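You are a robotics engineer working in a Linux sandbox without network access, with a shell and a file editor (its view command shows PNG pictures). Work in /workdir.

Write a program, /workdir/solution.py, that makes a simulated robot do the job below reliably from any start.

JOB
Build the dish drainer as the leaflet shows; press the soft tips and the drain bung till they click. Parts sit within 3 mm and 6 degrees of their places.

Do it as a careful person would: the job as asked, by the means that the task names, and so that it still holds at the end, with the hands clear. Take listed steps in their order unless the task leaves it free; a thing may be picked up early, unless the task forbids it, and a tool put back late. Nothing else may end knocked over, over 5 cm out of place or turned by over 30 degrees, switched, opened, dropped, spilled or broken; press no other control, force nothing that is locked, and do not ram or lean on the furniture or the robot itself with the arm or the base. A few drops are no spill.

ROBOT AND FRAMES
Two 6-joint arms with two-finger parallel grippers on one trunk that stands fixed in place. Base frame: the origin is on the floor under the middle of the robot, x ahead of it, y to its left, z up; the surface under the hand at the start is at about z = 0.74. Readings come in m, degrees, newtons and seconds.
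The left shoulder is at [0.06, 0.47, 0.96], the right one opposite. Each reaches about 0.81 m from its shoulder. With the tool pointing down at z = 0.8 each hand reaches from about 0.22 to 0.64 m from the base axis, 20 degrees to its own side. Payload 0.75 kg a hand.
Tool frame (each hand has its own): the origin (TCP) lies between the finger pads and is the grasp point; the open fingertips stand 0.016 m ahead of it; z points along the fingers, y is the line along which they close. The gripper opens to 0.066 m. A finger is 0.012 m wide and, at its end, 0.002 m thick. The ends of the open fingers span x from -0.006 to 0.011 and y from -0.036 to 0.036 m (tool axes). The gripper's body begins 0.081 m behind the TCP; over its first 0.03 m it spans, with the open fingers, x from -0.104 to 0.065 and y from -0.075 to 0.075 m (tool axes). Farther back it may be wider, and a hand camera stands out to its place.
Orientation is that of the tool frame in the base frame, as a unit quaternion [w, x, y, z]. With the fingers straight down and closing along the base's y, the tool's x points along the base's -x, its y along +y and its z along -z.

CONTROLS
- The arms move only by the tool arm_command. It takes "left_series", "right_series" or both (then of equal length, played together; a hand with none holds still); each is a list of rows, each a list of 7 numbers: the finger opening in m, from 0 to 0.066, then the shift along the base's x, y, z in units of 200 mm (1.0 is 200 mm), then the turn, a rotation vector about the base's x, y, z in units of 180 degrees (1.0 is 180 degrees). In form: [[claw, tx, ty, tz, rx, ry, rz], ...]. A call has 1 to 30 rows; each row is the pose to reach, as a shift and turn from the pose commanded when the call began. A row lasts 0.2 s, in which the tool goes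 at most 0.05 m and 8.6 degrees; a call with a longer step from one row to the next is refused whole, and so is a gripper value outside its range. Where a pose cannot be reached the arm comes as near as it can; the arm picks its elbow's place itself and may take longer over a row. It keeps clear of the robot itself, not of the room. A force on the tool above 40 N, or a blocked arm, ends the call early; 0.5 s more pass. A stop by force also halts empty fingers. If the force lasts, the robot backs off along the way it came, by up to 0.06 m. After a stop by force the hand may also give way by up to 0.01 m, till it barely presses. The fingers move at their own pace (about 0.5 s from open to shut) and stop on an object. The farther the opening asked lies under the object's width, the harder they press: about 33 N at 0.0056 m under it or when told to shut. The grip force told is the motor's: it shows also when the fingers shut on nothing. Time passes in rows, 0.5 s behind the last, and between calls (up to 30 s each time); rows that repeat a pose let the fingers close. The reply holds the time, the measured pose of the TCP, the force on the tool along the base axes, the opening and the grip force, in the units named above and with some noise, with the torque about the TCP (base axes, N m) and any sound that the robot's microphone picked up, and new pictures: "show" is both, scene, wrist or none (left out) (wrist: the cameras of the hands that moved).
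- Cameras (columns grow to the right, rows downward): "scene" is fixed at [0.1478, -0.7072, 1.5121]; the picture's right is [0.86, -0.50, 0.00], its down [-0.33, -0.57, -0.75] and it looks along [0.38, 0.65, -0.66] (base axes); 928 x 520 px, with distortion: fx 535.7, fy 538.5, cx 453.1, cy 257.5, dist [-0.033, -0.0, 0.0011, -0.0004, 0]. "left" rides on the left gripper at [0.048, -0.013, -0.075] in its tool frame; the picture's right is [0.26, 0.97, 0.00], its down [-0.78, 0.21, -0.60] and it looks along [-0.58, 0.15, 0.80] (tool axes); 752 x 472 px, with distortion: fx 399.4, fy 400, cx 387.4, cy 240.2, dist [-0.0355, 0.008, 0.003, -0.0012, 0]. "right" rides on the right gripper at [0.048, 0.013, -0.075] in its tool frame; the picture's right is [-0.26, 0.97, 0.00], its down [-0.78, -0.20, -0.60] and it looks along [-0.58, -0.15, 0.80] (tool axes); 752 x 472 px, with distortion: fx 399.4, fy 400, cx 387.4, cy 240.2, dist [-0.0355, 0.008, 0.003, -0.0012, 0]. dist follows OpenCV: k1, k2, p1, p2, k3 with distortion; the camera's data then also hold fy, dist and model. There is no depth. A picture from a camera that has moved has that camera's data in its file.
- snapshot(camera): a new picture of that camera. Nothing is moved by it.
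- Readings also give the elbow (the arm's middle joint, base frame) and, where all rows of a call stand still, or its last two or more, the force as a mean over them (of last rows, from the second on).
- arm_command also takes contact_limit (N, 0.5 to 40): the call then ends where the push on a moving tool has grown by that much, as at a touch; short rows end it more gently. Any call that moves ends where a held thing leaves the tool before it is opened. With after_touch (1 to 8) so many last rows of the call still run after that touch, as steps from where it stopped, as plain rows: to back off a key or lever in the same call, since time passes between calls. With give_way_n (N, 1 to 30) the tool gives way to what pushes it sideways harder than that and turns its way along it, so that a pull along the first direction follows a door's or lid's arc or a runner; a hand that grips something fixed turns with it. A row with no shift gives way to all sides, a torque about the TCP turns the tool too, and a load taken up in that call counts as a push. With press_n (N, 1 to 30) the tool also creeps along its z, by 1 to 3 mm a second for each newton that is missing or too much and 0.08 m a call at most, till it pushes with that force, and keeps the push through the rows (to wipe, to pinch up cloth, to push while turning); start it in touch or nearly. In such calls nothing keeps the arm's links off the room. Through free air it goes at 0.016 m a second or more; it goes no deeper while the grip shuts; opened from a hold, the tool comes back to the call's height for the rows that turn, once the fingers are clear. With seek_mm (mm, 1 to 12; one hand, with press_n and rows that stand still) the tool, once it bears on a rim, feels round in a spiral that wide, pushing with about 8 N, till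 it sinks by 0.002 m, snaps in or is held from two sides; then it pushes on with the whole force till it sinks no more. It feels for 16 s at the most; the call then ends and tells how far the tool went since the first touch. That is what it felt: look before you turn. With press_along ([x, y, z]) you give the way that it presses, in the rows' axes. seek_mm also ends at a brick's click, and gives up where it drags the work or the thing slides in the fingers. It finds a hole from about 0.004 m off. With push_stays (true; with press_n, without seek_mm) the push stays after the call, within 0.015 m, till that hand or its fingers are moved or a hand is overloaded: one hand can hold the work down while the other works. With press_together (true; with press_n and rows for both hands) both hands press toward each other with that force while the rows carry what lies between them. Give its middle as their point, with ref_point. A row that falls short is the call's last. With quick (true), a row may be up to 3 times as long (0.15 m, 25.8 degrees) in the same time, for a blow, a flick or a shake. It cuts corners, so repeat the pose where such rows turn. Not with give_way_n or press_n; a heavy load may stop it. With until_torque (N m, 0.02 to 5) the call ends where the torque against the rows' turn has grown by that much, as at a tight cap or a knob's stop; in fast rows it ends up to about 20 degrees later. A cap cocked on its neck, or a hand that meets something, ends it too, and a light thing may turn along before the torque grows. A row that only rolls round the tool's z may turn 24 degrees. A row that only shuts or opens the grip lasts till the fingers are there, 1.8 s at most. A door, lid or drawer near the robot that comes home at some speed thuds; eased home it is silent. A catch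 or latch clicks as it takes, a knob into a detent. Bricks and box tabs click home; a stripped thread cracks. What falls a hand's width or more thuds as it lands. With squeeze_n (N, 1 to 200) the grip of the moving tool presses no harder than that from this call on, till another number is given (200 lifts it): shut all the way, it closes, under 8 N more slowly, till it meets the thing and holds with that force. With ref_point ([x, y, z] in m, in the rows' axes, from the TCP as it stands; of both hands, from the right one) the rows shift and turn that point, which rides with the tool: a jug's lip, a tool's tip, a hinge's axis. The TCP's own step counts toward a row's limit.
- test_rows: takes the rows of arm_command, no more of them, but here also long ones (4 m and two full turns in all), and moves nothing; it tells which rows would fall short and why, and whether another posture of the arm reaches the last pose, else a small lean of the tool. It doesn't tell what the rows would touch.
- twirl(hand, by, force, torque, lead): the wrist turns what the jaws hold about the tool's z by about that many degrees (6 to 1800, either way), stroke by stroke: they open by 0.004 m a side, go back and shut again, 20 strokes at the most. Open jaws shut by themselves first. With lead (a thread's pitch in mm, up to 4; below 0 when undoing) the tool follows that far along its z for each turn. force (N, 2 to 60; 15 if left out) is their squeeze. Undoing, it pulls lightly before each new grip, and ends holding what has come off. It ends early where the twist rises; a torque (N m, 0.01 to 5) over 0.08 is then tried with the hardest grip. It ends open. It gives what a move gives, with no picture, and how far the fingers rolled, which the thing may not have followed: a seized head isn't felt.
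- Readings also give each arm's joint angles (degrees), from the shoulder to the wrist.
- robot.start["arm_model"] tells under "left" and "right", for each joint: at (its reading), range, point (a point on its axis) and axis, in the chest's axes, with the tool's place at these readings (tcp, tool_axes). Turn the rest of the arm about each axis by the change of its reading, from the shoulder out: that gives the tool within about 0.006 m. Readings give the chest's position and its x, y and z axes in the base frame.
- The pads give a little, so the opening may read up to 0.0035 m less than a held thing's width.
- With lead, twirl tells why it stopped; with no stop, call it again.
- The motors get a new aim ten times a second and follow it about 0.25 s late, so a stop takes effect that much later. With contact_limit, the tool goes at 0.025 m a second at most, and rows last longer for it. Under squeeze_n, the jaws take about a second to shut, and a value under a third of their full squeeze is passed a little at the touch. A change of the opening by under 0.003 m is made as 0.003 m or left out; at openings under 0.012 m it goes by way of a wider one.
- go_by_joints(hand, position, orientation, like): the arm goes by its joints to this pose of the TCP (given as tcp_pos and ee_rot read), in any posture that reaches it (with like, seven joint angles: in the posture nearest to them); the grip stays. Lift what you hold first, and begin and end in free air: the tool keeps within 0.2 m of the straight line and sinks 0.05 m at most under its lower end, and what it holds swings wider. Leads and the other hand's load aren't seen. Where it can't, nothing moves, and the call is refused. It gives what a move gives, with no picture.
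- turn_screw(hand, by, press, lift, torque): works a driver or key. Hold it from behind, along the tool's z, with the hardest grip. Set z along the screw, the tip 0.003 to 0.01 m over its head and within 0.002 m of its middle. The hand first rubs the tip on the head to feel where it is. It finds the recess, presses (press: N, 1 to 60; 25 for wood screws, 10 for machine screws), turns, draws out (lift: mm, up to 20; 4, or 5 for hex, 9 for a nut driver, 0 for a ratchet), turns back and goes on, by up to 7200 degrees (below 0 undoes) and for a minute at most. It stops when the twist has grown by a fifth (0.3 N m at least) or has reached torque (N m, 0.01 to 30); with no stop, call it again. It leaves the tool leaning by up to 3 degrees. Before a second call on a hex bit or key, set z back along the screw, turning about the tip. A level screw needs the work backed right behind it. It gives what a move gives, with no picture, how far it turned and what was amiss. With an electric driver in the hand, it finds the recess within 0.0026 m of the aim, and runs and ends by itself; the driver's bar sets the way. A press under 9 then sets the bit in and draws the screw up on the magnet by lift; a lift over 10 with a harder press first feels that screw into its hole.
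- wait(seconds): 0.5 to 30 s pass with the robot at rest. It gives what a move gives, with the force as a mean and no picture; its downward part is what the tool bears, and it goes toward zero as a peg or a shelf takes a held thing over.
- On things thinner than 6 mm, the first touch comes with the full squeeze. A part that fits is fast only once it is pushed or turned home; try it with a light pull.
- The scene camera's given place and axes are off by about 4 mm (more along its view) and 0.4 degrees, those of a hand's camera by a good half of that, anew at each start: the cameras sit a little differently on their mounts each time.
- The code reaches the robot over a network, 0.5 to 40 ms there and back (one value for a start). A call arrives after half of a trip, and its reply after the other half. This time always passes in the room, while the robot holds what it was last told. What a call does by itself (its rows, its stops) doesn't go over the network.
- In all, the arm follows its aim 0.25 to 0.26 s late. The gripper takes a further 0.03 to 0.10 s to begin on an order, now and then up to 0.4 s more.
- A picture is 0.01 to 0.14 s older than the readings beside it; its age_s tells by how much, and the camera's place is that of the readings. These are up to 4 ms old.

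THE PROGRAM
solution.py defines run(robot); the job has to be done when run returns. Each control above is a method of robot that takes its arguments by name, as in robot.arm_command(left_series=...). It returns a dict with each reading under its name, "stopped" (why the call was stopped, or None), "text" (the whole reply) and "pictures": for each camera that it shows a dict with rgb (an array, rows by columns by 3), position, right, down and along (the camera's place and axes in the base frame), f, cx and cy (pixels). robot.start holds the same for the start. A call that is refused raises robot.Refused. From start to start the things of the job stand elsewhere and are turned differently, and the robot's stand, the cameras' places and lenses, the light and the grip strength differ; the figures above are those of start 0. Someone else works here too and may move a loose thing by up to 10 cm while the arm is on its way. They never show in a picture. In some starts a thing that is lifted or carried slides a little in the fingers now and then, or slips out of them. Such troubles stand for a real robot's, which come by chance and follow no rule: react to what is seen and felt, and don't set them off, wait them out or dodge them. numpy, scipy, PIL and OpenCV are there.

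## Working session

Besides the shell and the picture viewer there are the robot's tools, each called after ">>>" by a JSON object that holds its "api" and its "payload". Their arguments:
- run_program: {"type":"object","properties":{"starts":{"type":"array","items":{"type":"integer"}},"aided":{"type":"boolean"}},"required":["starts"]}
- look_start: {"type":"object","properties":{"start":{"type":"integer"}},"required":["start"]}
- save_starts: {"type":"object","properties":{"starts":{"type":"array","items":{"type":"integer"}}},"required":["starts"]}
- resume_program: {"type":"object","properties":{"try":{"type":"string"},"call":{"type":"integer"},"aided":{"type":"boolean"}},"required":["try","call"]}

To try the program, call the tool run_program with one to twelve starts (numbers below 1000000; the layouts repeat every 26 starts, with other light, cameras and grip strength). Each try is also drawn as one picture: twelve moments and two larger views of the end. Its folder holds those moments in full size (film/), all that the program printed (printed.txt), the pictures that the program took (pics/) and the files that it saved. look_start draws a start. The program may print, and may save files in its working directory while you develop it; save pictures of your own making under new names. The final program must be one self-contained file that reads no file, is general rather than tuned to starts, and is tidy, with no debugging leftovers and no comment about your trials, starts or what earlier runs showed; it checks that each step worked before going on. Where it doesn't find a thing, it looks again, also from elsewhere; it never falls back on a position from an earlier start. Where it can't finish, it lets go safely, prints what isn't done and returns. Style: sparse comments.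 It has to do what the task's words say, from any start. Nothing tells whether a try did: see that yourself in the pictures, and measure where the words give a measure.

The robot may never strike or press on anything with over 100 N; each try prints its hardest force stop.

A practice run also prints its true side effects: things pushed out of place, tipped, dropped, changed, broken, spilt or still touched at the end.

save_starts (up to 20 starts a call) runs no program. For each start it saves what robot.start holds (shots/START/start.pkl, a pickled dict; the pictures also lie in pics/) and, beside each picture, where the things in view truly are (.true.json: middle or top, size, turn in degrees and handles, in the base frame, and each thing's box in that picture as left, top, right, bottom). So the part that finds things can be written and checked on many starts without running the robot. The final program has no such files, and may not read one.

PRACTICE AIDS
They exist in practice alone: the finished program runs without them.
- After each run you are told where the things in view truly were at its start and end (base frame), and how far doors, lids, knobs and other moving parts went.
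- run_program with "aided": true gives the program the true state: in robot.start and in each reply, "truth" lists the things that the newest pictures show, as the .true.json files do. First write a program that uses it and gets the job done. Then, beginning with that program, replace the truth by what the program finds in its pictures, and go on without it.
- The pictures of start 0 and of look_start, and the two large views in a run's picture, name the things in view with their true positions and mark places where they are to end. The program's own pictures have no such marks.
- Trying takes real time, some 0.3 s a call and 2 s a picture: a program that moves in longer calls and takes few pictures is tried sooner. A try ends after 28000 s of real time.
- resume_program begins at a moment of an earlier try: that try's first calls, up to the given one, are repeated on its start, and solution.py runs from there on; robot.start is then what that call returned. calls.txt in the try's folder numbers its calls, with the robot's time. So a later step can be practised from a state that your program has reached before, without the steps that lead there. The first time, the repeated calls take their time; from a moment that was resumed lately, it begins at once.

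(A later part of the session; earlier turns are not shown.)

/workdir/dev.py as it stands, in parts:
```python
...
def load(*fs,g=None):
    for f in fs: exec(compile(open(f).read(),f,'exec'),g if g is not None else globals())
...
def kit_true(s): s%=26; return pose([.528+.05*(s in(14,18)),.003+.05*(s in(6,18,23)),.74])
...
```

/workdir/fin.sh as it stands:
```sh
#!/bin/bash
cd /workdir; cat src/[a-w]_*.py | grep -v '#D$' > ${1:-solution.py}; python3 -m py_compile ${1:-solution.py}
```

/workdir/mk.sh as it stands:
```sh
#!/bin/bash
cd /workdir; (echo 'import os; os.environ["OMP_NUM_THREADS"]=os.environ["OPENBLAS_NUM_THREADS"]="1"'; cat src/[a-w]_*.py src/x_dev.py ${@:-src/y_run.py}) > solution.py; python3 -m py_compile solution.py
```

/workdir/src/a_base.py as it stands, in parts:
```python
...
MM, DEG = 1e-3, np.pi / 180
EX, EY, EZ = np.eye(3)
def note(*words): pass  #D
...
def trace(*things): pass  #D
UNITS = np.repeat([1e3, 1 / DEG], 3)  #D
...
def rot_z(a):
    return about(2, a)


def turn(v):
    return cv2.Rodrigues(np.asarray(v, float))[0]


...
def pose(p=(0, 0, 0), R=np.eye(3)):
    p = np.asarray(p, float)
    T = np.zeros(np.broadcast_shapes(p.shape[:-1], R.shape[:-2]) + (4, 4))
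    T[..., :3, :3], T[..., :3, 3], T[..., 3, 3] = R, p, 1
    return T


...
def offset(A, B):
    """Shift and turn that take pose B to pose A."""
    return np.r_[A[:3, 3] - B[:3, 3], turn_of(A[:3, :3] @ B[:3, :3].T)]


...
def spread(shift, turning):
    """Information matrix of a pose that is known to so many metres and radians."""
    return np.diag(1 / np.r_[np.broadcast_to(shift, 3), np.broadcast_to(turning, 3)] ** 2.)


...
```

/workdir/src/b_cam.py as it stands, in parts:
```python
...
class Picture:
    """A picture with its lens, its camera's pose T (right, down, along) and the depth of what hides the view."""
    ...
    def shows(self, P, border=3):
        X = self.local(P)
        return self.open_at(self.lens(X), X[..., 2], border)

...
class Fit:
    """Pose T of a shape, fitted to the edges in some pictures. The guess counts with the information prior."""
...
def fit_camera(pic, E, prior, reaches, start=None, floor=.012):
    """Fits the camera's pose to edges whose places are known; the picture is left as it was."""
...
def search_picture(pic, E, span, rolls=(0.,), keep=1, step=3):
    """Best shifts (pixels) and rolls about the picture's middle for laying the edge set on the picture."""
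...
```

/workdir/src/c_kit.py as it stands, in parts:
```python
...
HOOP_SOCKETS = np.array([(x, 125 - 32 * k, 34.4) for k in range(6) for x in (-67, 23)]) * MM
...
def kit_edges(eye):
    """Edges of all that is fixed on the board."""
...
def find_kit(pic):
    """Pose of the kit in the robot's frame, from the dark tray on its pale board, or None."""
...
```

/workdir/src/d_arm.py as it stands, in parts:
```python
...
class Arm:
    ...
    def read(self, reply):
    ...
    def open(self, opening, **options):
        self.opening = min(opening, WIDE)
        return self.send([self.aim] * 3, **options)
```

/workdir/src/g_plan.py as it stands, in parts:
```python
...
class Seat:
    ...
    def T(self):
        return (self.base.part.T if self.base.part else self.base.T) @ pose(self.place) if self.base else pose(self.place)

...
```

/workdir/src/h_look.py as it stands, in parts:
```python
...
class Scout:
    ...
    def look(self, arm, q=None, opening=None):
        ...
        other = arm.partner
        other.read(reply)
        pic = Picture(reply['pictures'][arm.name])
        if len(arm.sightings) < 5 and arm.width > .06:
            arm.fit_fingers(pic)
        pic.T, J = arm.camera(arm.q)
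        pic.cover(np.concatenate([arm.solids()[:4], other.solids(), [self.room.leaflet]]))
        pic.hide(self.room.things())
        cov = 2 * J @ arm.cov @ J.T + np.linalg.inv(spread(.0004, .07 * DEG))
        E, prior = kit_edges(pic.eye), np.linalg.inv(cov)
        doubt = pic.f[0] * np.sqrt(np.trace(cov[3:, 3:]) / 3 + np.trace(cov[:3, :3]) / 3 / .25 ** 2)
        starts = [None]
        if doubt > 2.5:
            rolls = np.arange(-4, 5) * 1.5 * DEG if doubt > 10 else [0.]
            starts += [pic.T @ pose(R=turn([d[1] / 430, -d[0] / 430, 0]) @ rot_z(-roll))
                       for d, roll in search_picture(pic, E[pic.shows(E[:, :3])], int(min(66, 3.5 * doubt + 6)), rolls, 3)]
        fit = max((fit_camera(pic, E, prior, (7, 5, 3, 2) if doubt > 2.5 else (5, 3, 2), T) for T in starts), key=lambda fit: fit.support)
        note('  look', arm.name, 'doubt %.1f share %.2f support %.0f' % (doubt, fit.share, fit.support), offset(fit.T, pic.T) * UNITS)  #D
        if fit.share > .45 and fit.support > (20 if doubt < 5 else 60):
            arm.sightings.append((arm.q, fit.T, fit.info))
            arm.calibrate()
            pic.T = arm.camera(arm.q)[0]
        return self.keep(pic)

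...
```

```bash
cd /workdir && python3 - <<'EOF'
s=open('src/h_look.py').read()
a=s.index("        cov = 2 * J @ arm.cov @ J.T + np.linalg.inv(spread(.0004, .07 * DEG))")
b=s.index("            arm.sightings.append((arm.q, fit.T, fit.info))")
s=s[:a]+"""        fit = sight_kit(pic, 2 * J @ arm.cov @ J.T + np.linalg.inv(spread(.0004, .07 * DEG)), arm.name)  #D
        if 0:  #D
        fit = sight_kit(pic, 2 * J @ arm.cov @ J.T + np.linalg.inv(spread(.0004, .07 * DEG)))
        if fit:
""".split('\n',2)[2]+s[b:]
open('src/h_look.py','w').write(s)
s=open('src/c_kit.py').read()
s=s.rstrip('\n')+'''


def sight_kit(pic, cov):
    """Fit of a camera, whose pose has this covariance, to the tray; None if the tray is not made out well enough."""
    E, prior = kit_edges(pic.eye), np.linalg.inv(cov)
    doubt = pic.f[0] * np.sqrt(np.trace(cov[3:, 3:]) / 3 + np.trace(cov[:3, :3]) / 3 / .25 ** 2)
    first = doubt > 10
    reaches = (14, 10, 7, 5, 3, 2)[0 if first else 2 if doubt > 2.5 else 3:]

    def best(starts):
        return max((fit_camera(pic, E, prior, reaches, T) for T in starts), key=lambda fit: fit.support)

    rolls, span = np.arange(-4, 5) * 1.5 * DEG if first else [0.], int(min(66, 3.5 * doubt + 6))
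    found = search_picture(pic, E[pic.shows(E[:, :3])], span, rolls, 8 if first else 3) if doubt > 2.5 else []
    fit = best([None] + [pic.T @ pose(R=turn([d[1] / 430, -d[0] / 430, 0]) @ rot_z(-roll)) for d, roll in found])
    if first:  # a row of sockets also matches itself some places along
        fit = best([pose(k * (HOOP_SOCKETS[0] - HOOP_SOCKETS[2])) @ fit.T for k in range(-2, 3)])
    note('  look', 'left' if pic.side > 0 else 'right', 'doubt %.1f share %.2f support %.0f' % (doubt, fit.share, fit.support), offset(fit.T, pic.T) * UNITS)  #D
    return fit if fit.share > (.6 if first else .45) and fit.support > (20 if doubt < 5 else 60) else None
'''
open('src/c_kit.py','w').write(s)
s=open('src/h_look.py').read()
s=s.replace("        fit = sight_kit(pic, 2 *","        pic.side = arm.side  #D\n        fit = sight_kit(pic, 2 *")
open('src/h_look.py','w').write(s)
EOF
grep -n -A26 "def look" src/h_look.py; ./mk.sh
```

```text
148:    def look(self, arm, q=None, opening=None):
149-        """Takes a picture with this arm's camera, at the joint angles q if given, and learns from it where the camera is."""
150-        if q is None:
151-            reply = arm.send([arm.aim], show='wrist') if opening in (None, arm.opening) else arm.open(opening, show='wrist')
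152-        elif arm.held or arm.opening == WIDE:
153-            reply = self.travel(arm, q, show='wrist')
154-        else:
155-            self.travel(arm, q)
156-            reply = arm.open(WIDE, show='wrist')
157-        other = arm.partner
158-        other.read(reply)
159-        pic = Picture(reply['pictures'][arm.name])
160-        if len(arm.sightings) < 5 and arm.width > .06:
161-            arm.fit_fingers(pic)
162-        pic.T, J = arm.camera(arm.q)
163-        pic.cover(np.concatenate([arm.solids()[:4], other.solids(), [self.room.leaflet]]))
164-        pic.hide(self.room.things())
165-        pic.side = arm.side  #D
166-        fit = sight_kit(pic, 2 * J @ arm.cov @ J.T + np.linalg.inv(spread(.0004, .07 * DEG)))
167-        if fit:
168-            arm.sightings.append((arm.q, fit.T, fit.info))
169-            arm.calibrate()
170-            pic.T = arm.camera(arm.q)[0]
171-        return self.keep(pic)
172-
173-    def viewpoint(self, arm, P, distance, pitch, unlike=(), without=(), other=None, reserved=NOBODY):
174-        """Joint angles from which the camera sees the points P well, from about this far and this steeply, and
```

```bash
cd /workdir && cat > t9.py <<'EOF'
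exec(open('dev.py').read())
# how well the fixed camera's first guess of the kit does, over all saved starts and runs
out=[]
fs=sorted(glob.glob('runs/02[3-9]_start*/pics/000_scene.png'))
for f in fs:
    s=int(f.split('start')[1].split('/')[0]); d=json.load(open(f[:-3]+'json'))
    p=Picture(dict(d,rgb=cv2.imread(f)[:,:,::-1].copy())); T=find_kit(p)
    if T is None: print(f,'none'); continue
    fit=Fit([p],kit_edges,T,spread(.001,.1*DEG),(3,2))
    out.append(np.r_[s,offset(T,kit_true(s))*UNITS,fit.share,fit.support])
out=np.array(out); print(len(out)); print('std',out[:,1:].std(0)); print('max',np.abs(out[:,1:]).max(0)); print('min',out[:,-2:].min(0)); print(out[np.argsort(out[:,-2])[:6]])
EOF
python3 t9.py
```

```text
66
std [ 5.45  5.89  4.88  0.21  0.19  0.21  0.08 44.03]
max [ 13.45  18.85  12.15   0.56   0.56   0.67   0.85 406.89]
min [  0.48 130.2 ]
[[312.     2.62  -0.57  -0.72   0.02   0.03   0.06   0.48 130.2 ]
 [302.     0.1    3.66   0.29   0.09   0.11   0.08   0.54 225.25]
 [213.     2.33  -3.36  -2.33  -0.01   0.17  -0.18   0.55 145.6 ]
 [304.     2.39  -3.79   2.02   0.1    0.    -0.34   0.59 257.84]
 [214.     1.1   -6.28   0.77  -0.16   0.14   0.05   0.6  237.01]
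 [237.    -0.02  -1.24  -5.06  -0.35   0.2   -0.27   0.6  218.45]]
```

```bash
cd /workdir && cat >> t9.py <<'EOF'
print(out[np.argsort(-np.abs(out[:,2]))[:4]])
for s in out[np.argsort(-np.abs(out[:,2]))[:3],0].astype(int).tolist()+[312,302,213]:
    f=[f for f in fs if f'start{s}/' in f][0]; d=json.load(open(f[:-3]+'json')); p=Picture(dict(d,rgb=cv2.imread(f)[:,:,::-1].copy())); T=find_kit(p)
    print(s,['%.2f'%Fit([p],kit_edges,T@pose(EY*dy),spread([.02,.02,.004],np.array([.4,.4,3])*DEG),(12,8,5,3,2)).share for dy in(-.032,0,.032)])
EOF
python3 t9.py | tail -10
```

```text
[[250.    -5.56  18.85   6.93   0.52  -0.14  -0.08   0.63 174.98]
 [253.     8.19 -14.03   2.57  -0.53  -0.18  -0.25   0.77 300.62]
 [217.   -11.41 -13.56  -4.19  -0.31   0.53  -0.26   0.79 303.73]
 [255.    12.15  13.35   2.64   0.56  -0.29   0.25   0.71 225.12]]
250 ['0.46', '0.63', '0.39']
253 ['0.44', '0.77', '0.44']
217 ['0.45', '0.79', '0.43']
312 ['0.33', '0.48', '0.30']
302 ['0.35', '0.54', '0.37']
213 ['0.36', '0.55', '0.36']
```

>>> {"api": "run_program", "payload": {"starts": [250]}}

```text
start 250: the program ran to its end; ended at 1466 s after 797 calls; force stops 0; side effects: none; picture: runs/031_start250/film.png
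truly, at the start (base frame, m): plate hoop middle [0.518, 0.368, 0.798], turned -90.0 degrees; plate hoop middle [0.518, 0.332, 0.798], turned -90.0 degrees; plate hoop middle [0.518, 0.296, 0.798], turned -90.0 degrees; plate hoop middle [0.518, 0.26, 0.798], turned -90.0 degrees; plate hoop middle [0.518, 0.224, 0.798], turned -90.0 degrees; plate hoop middle [0.518, 0.188, 0.798], turned -90.0 degrees; bamboo peg middle [0.533, -0.202, 0.802], turned 90.0 degrees; bamboo peg middle [0.533, -0.252, 0.802], turned 90.0 degrees; bamboo peg middle [0.533, -0.302, 0.802], turned 90.0 degrees; bamboo peg middle [0.533, -0.352, 0.802], turned 90.0 degrees; white cutlery cup middle [0.65, -0.443, 0.782], turned 171.0 degrees; teal cutlery cup middle [0.689, -0.185, 0.794], turned 37.0 degrees; orange cup divider middle [0.658, 0.293, 0.803], turned -90.0 degrees; soft peg tip middle [0.412, -0.26, 0.762], turned -31.0 degrees; soft peg tip middle [0.461, -0.44, 0.751], turned 100.0 degrees; soft peg tip middle [0.361, -0.09, 0.751], turned 86.0 degrees
truly, at the end (base frame, m): plate hoop middle [0.507, -0.031, 0.804], turned -90.0 degrees; plate hoop middle [0.507, 0.001, 0.804], turned -90.0 degrees; plate hoop middle [0.507, 0.033, 0.804], turned -90.0 degrees; plate hoop middle [0.507, 0.065, 0.804], turned -90.0 degrees; plate hoop middle [0.507, 0.097, 0.804], turned -90.0 degrees; plate hoop middle [0.507, 0.129, 0.804], turned -90.0 degrees; bamboo peg middle [0.596, 0.072, 0.808], turned 151.0 degrees; bamboo peg middle [0.597, 0.02, 0.808], turned 165.0 degrees; bamboo peg middle [0.596, 0.123, 0.808], turned -90.0 degrees; bamboo peg middle [0.597, -0.032, 0.808], turned -178.0 degrees; white cutlery cup middle [0.581, -0.105, 0.8], turned 180.0 degrees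; teal cutlery cup middle [0.51, -0.105, 0.8], turned -90.0 degrees; orange cup divider middle [0.511, -0.105, 0.813], turned 89.0 degrees; soft peg tip middle [0.597, 0.02, 0.855], turned -90.0 degrees; soft peg tip middle [0.596, 0.072, 0.855], turned -149.0 degrees; soft peg tip middle [0.597, -0.032, 0.855], turned 178.0 degrees
The dish drainer is built.
```

```bash
cd /workdir && python3 sm.py 031 2>&1 | head -20; grep " look " runs/031_start250/log.txt | head -14 | cut -c1-120; ./fin.sh && wc -l solution.py && grep -n "#D\|note(\|record(\|trace(\|state(\|UNITS\|open(['\"]\|pickle\|truth\|pic.side" solution.py; grep -n "#" solution.py | cut -c1-170; diff old/final_run029.py solution.py; python3 -m pyflakes solution.py 2>&1 | head
```

```text
start250  B_s Ps Ps P>s Ps T_s Ts T_s T_s Hs Hs Hs Hs Hs Hs Ws C_s D>s 1466s [] 
6 14|   look left doubt 41.4 share 0.94 support 490 [-11.01  13.26   6.03  -1.83  -1.85  -1.21]
7 17|   look left doubt 3.9 share 0.91 support 487 [-1.07  1.85  0.61  0.01  0.04 -0.13]
8 19|   look left doubt 2.0 share 0.91 support 475 [ 0.58  0.01  0.79  0.09 -0.08  0.22]
9 23|   look left doubt 2.7 share 0.93 support 436 [-0.19  0.07 -0.01 -0.05  0.15 -0.15]
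10 26|   look left doubt 1.9 share 0.96 support 333 [ 0.05 -0.38 -0.75  0.01  0.04 -0.08]
11 28|   look left doubt 1.7 share 0.92 support 422 [-0.22 -0.13 -0.2   0.01  0.05  0.06]
12 31|   look left doubt 1.8 share 0.93 support 167 [ 0.28 -0.71  0.76  0.1  -0.1   0.05]
13 33|   look left doubt 1.7 share 0.92 support 167 [-0.03 -0.75 -0.51  0.01 -0.12  0.03]
15 43|   look right doubt 41.0 share 0.85 support 399 [-10.04  21.41   4.32   0.27  -2.47   1.76]
16 47|   look right doubt 5.8 share 0.88 support 390 [-0.4  -0.99 -0.2   0.18 -0.08 -0.41]
17 51|   look right doubt 2.9 share 0.87 support 393 [-0.63 -0.77 -0.87  0.22 -0.19  0.01]
18 54|   look right doubt 1.4 share 0.86 support 391 [-0.07  0.16  0.11  0.03  0.03  0.03]
19 56|   look right doubt 1.6 share 0.88 support 360 [ 0.02  0.23 -0.01  0.03 -0.05 -0.07]
20 60|   look right doubt 2.0 share 0.86 support 118 [ 0.12 -0.78  0.31  0.21  0.04  0.07]
2406 solution.py
606:    doubt = pic.f[0] * np.sqrt(np.trace(cov[3:, 3:]) / 3 + np.trace(cov[:3, :3]) / 3 / .25 ** 2)
22:# ---------------------------------------------------------------- geometry (poses are 4 x 4 matrices)
144:# Things take up room as balls (x, y, z, radius) or as convex solids with eight corners.
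210:# ---------------------------------------------------------------- pictures and edge fitting
214:BLEED = np.array([0, 0, 0, .5, .3, 0, 0])  # pixels by which a pale ground eats into a strong colour
311:# An edge set has one row for each point: place (3), tangent (3), outward (3), layer, sign, weight, length.
312:# The sign is +1 where the layer grows outward, -1 where it falls and 0 where it may do either.
483:# ---------------------------------------------------------------- the tray and its board
616:    if first:  # a row of sockets also matches itself some places along
621:# ---------------------------------------------------------------- arms
848:                for arm in (self, self.partner) if reply['stopped'] else (self,):  # later rows count from where the arm is
937:# ---------------------------------------------------------------- shapes of the parts
938:# Each part's frame has its origin in the middle of the end that goes down and its z pointing up as built.
1266:# ---------------------------------------------------------------- keeping clear of things
1369:# ---------------------------------------------------------------- choosing grasps
1574:# ---------------------------------------------------------------- looking
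1911:# ---------------------------------------------------------------- taking and putting
2141:# ---------------------------------------------------------------- the job
602a603,620
> def sight_kit(pic, cov):
>     """Fit of a camera, whose pose has this covariance, to the tray; None if the tray is not made out well enough."""
>     E, prior = kit_edges(pic.eye), np.linalg.inv(cov)
>     doubt = pic.f[0] * np.sqrt(np.trace(cov[3:, 3:]) / 3 + np.trace(cov[:3, :3]) / 3 / .25 ** 2)
>     first = doubt > 10
>     reaches = (14, 10, 7, 5, 3, 2)[0 if first else 2 if doubt > 2.5 else 3:]
> 
>     def best(starts):
>         return max((fit_camera(pic, E, prior, reaches, T) for T in starts), key=lambda fit: fit.support)
> 
>     rolls, span = np.arange(-4, 5) * 1.5 * DEG if first else [0.], int(min(66, 3.5 * doubt + 6))
>     found = search_picture(pic, E[pic.shows(E[:, :3])], span, rolls, 8 if first else 3) if doubt > 2.5 else []
>     fit = best([None] + [pic.T @ pose(R=turn([d[1] / 430, -d[0] / 430, 0]) @ rot_z(-roll)) for d, roll in found])
>     if first:  # a row of sockets also matches itself some places along
>         fit = best([pose(k * (HOOP_SOCKETS[0] - HOOP_SOCKETS[2])) @ fit.T for k in range(-2, 3)])
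>     return fit if fit.share > (.6 if first else .45) and fit.support > (20 if doubt < 5 else 60) else None
> 
> 
1716,1725c1734,1735
<         cov = 2 * J @ arm.cov @ J.T + np.linalg.inv(spread(.0004, .07 * DEG))
<         E, prior = kit_edges(pic.eye), np.linalg.inv(cov)
<         doubt = pic.f[0] * np.sqrt(np.trace(cov[3:, 3:]) / 3 + np.trace(cov[:3, :3]) / 3 / .25 ** 2)
<         starts = [None]
<         if doubt > 2.5:
<             rolls = np.arange(-4, 5) * 1.5 * DEG if doubt > 10 else [0.]
<             starts += [pic.T @ pose(R=turn([d[1] / 430, -d[0] / 430, 0]) @ rot_z(-roll))
<                        for d, roll in search_picture(pic, E[pic.shows(E[:, :3])], int(min(66, 3.5 * doubt + 6)), rolls, 3)]
<         fit = max((fit_camera(pic, E, prior, (7, 5, 3, 2) if doubt > 2.5 else (5, 3, 2), T) for T in starts), key=lambda fit: fit.support)
<         if fit.share > .45 and fit.support > (20 if doubt < 5 else 60):
---
>         fit = sight_kit(pic, 2 * J @ arm.cov @ J.T + np.linalg.inv(spread(.0004, .07 * DEG)))
>         if fit:
python3.13: No module named pyflakes
```

View /workdir/runs/031_start250/film.png

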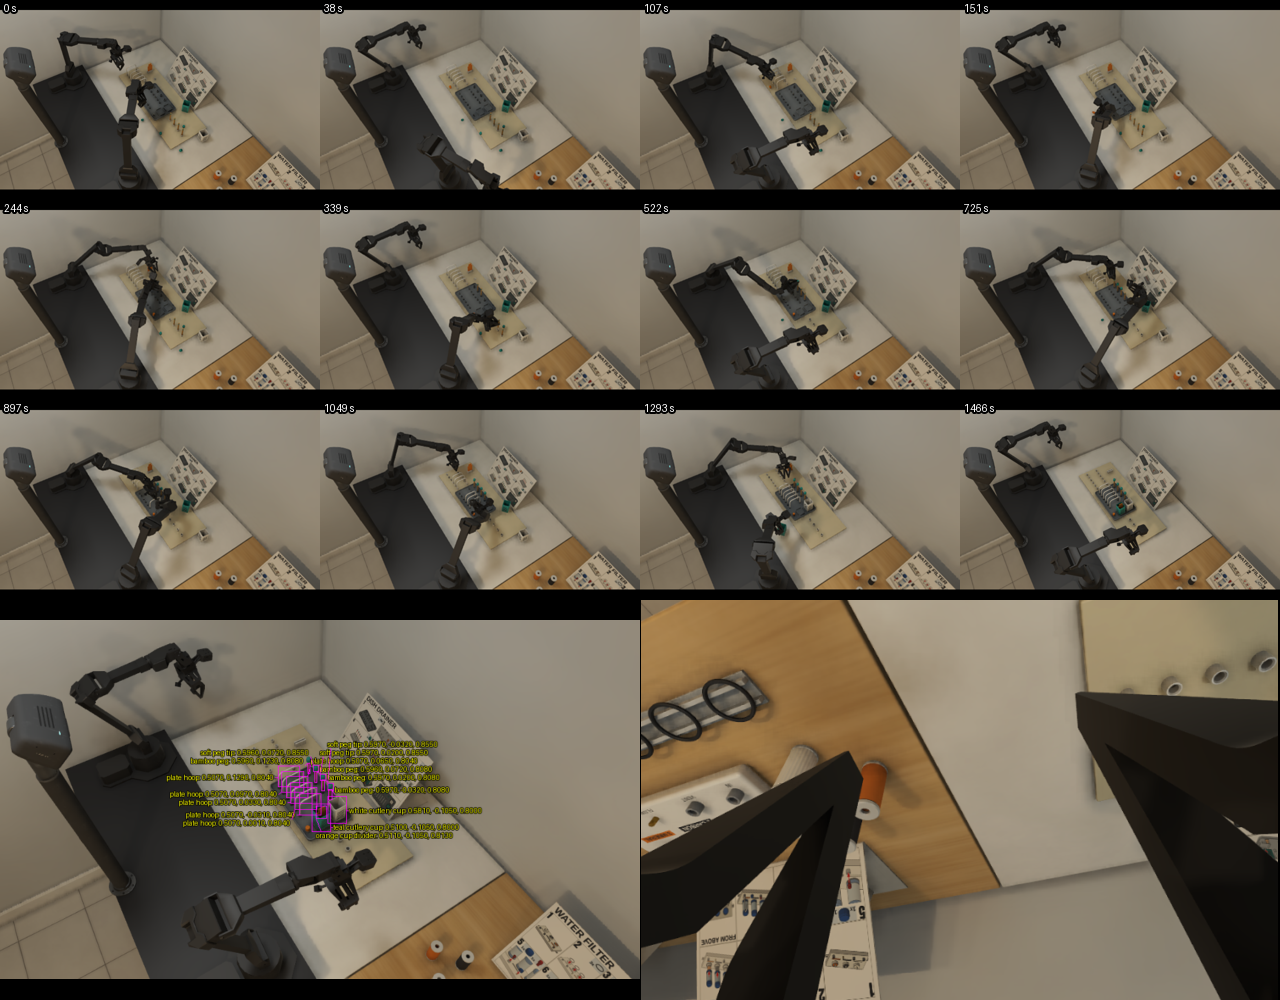

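```bash
cd /workdir && cp solution.py old/final_run032.py && rm -rf old/src_run032 && cp -r src old/src_run032 && md5sum solution.py
```

```text
f9e40e6a548166282a01753c3bd7bd17  solution.py
```

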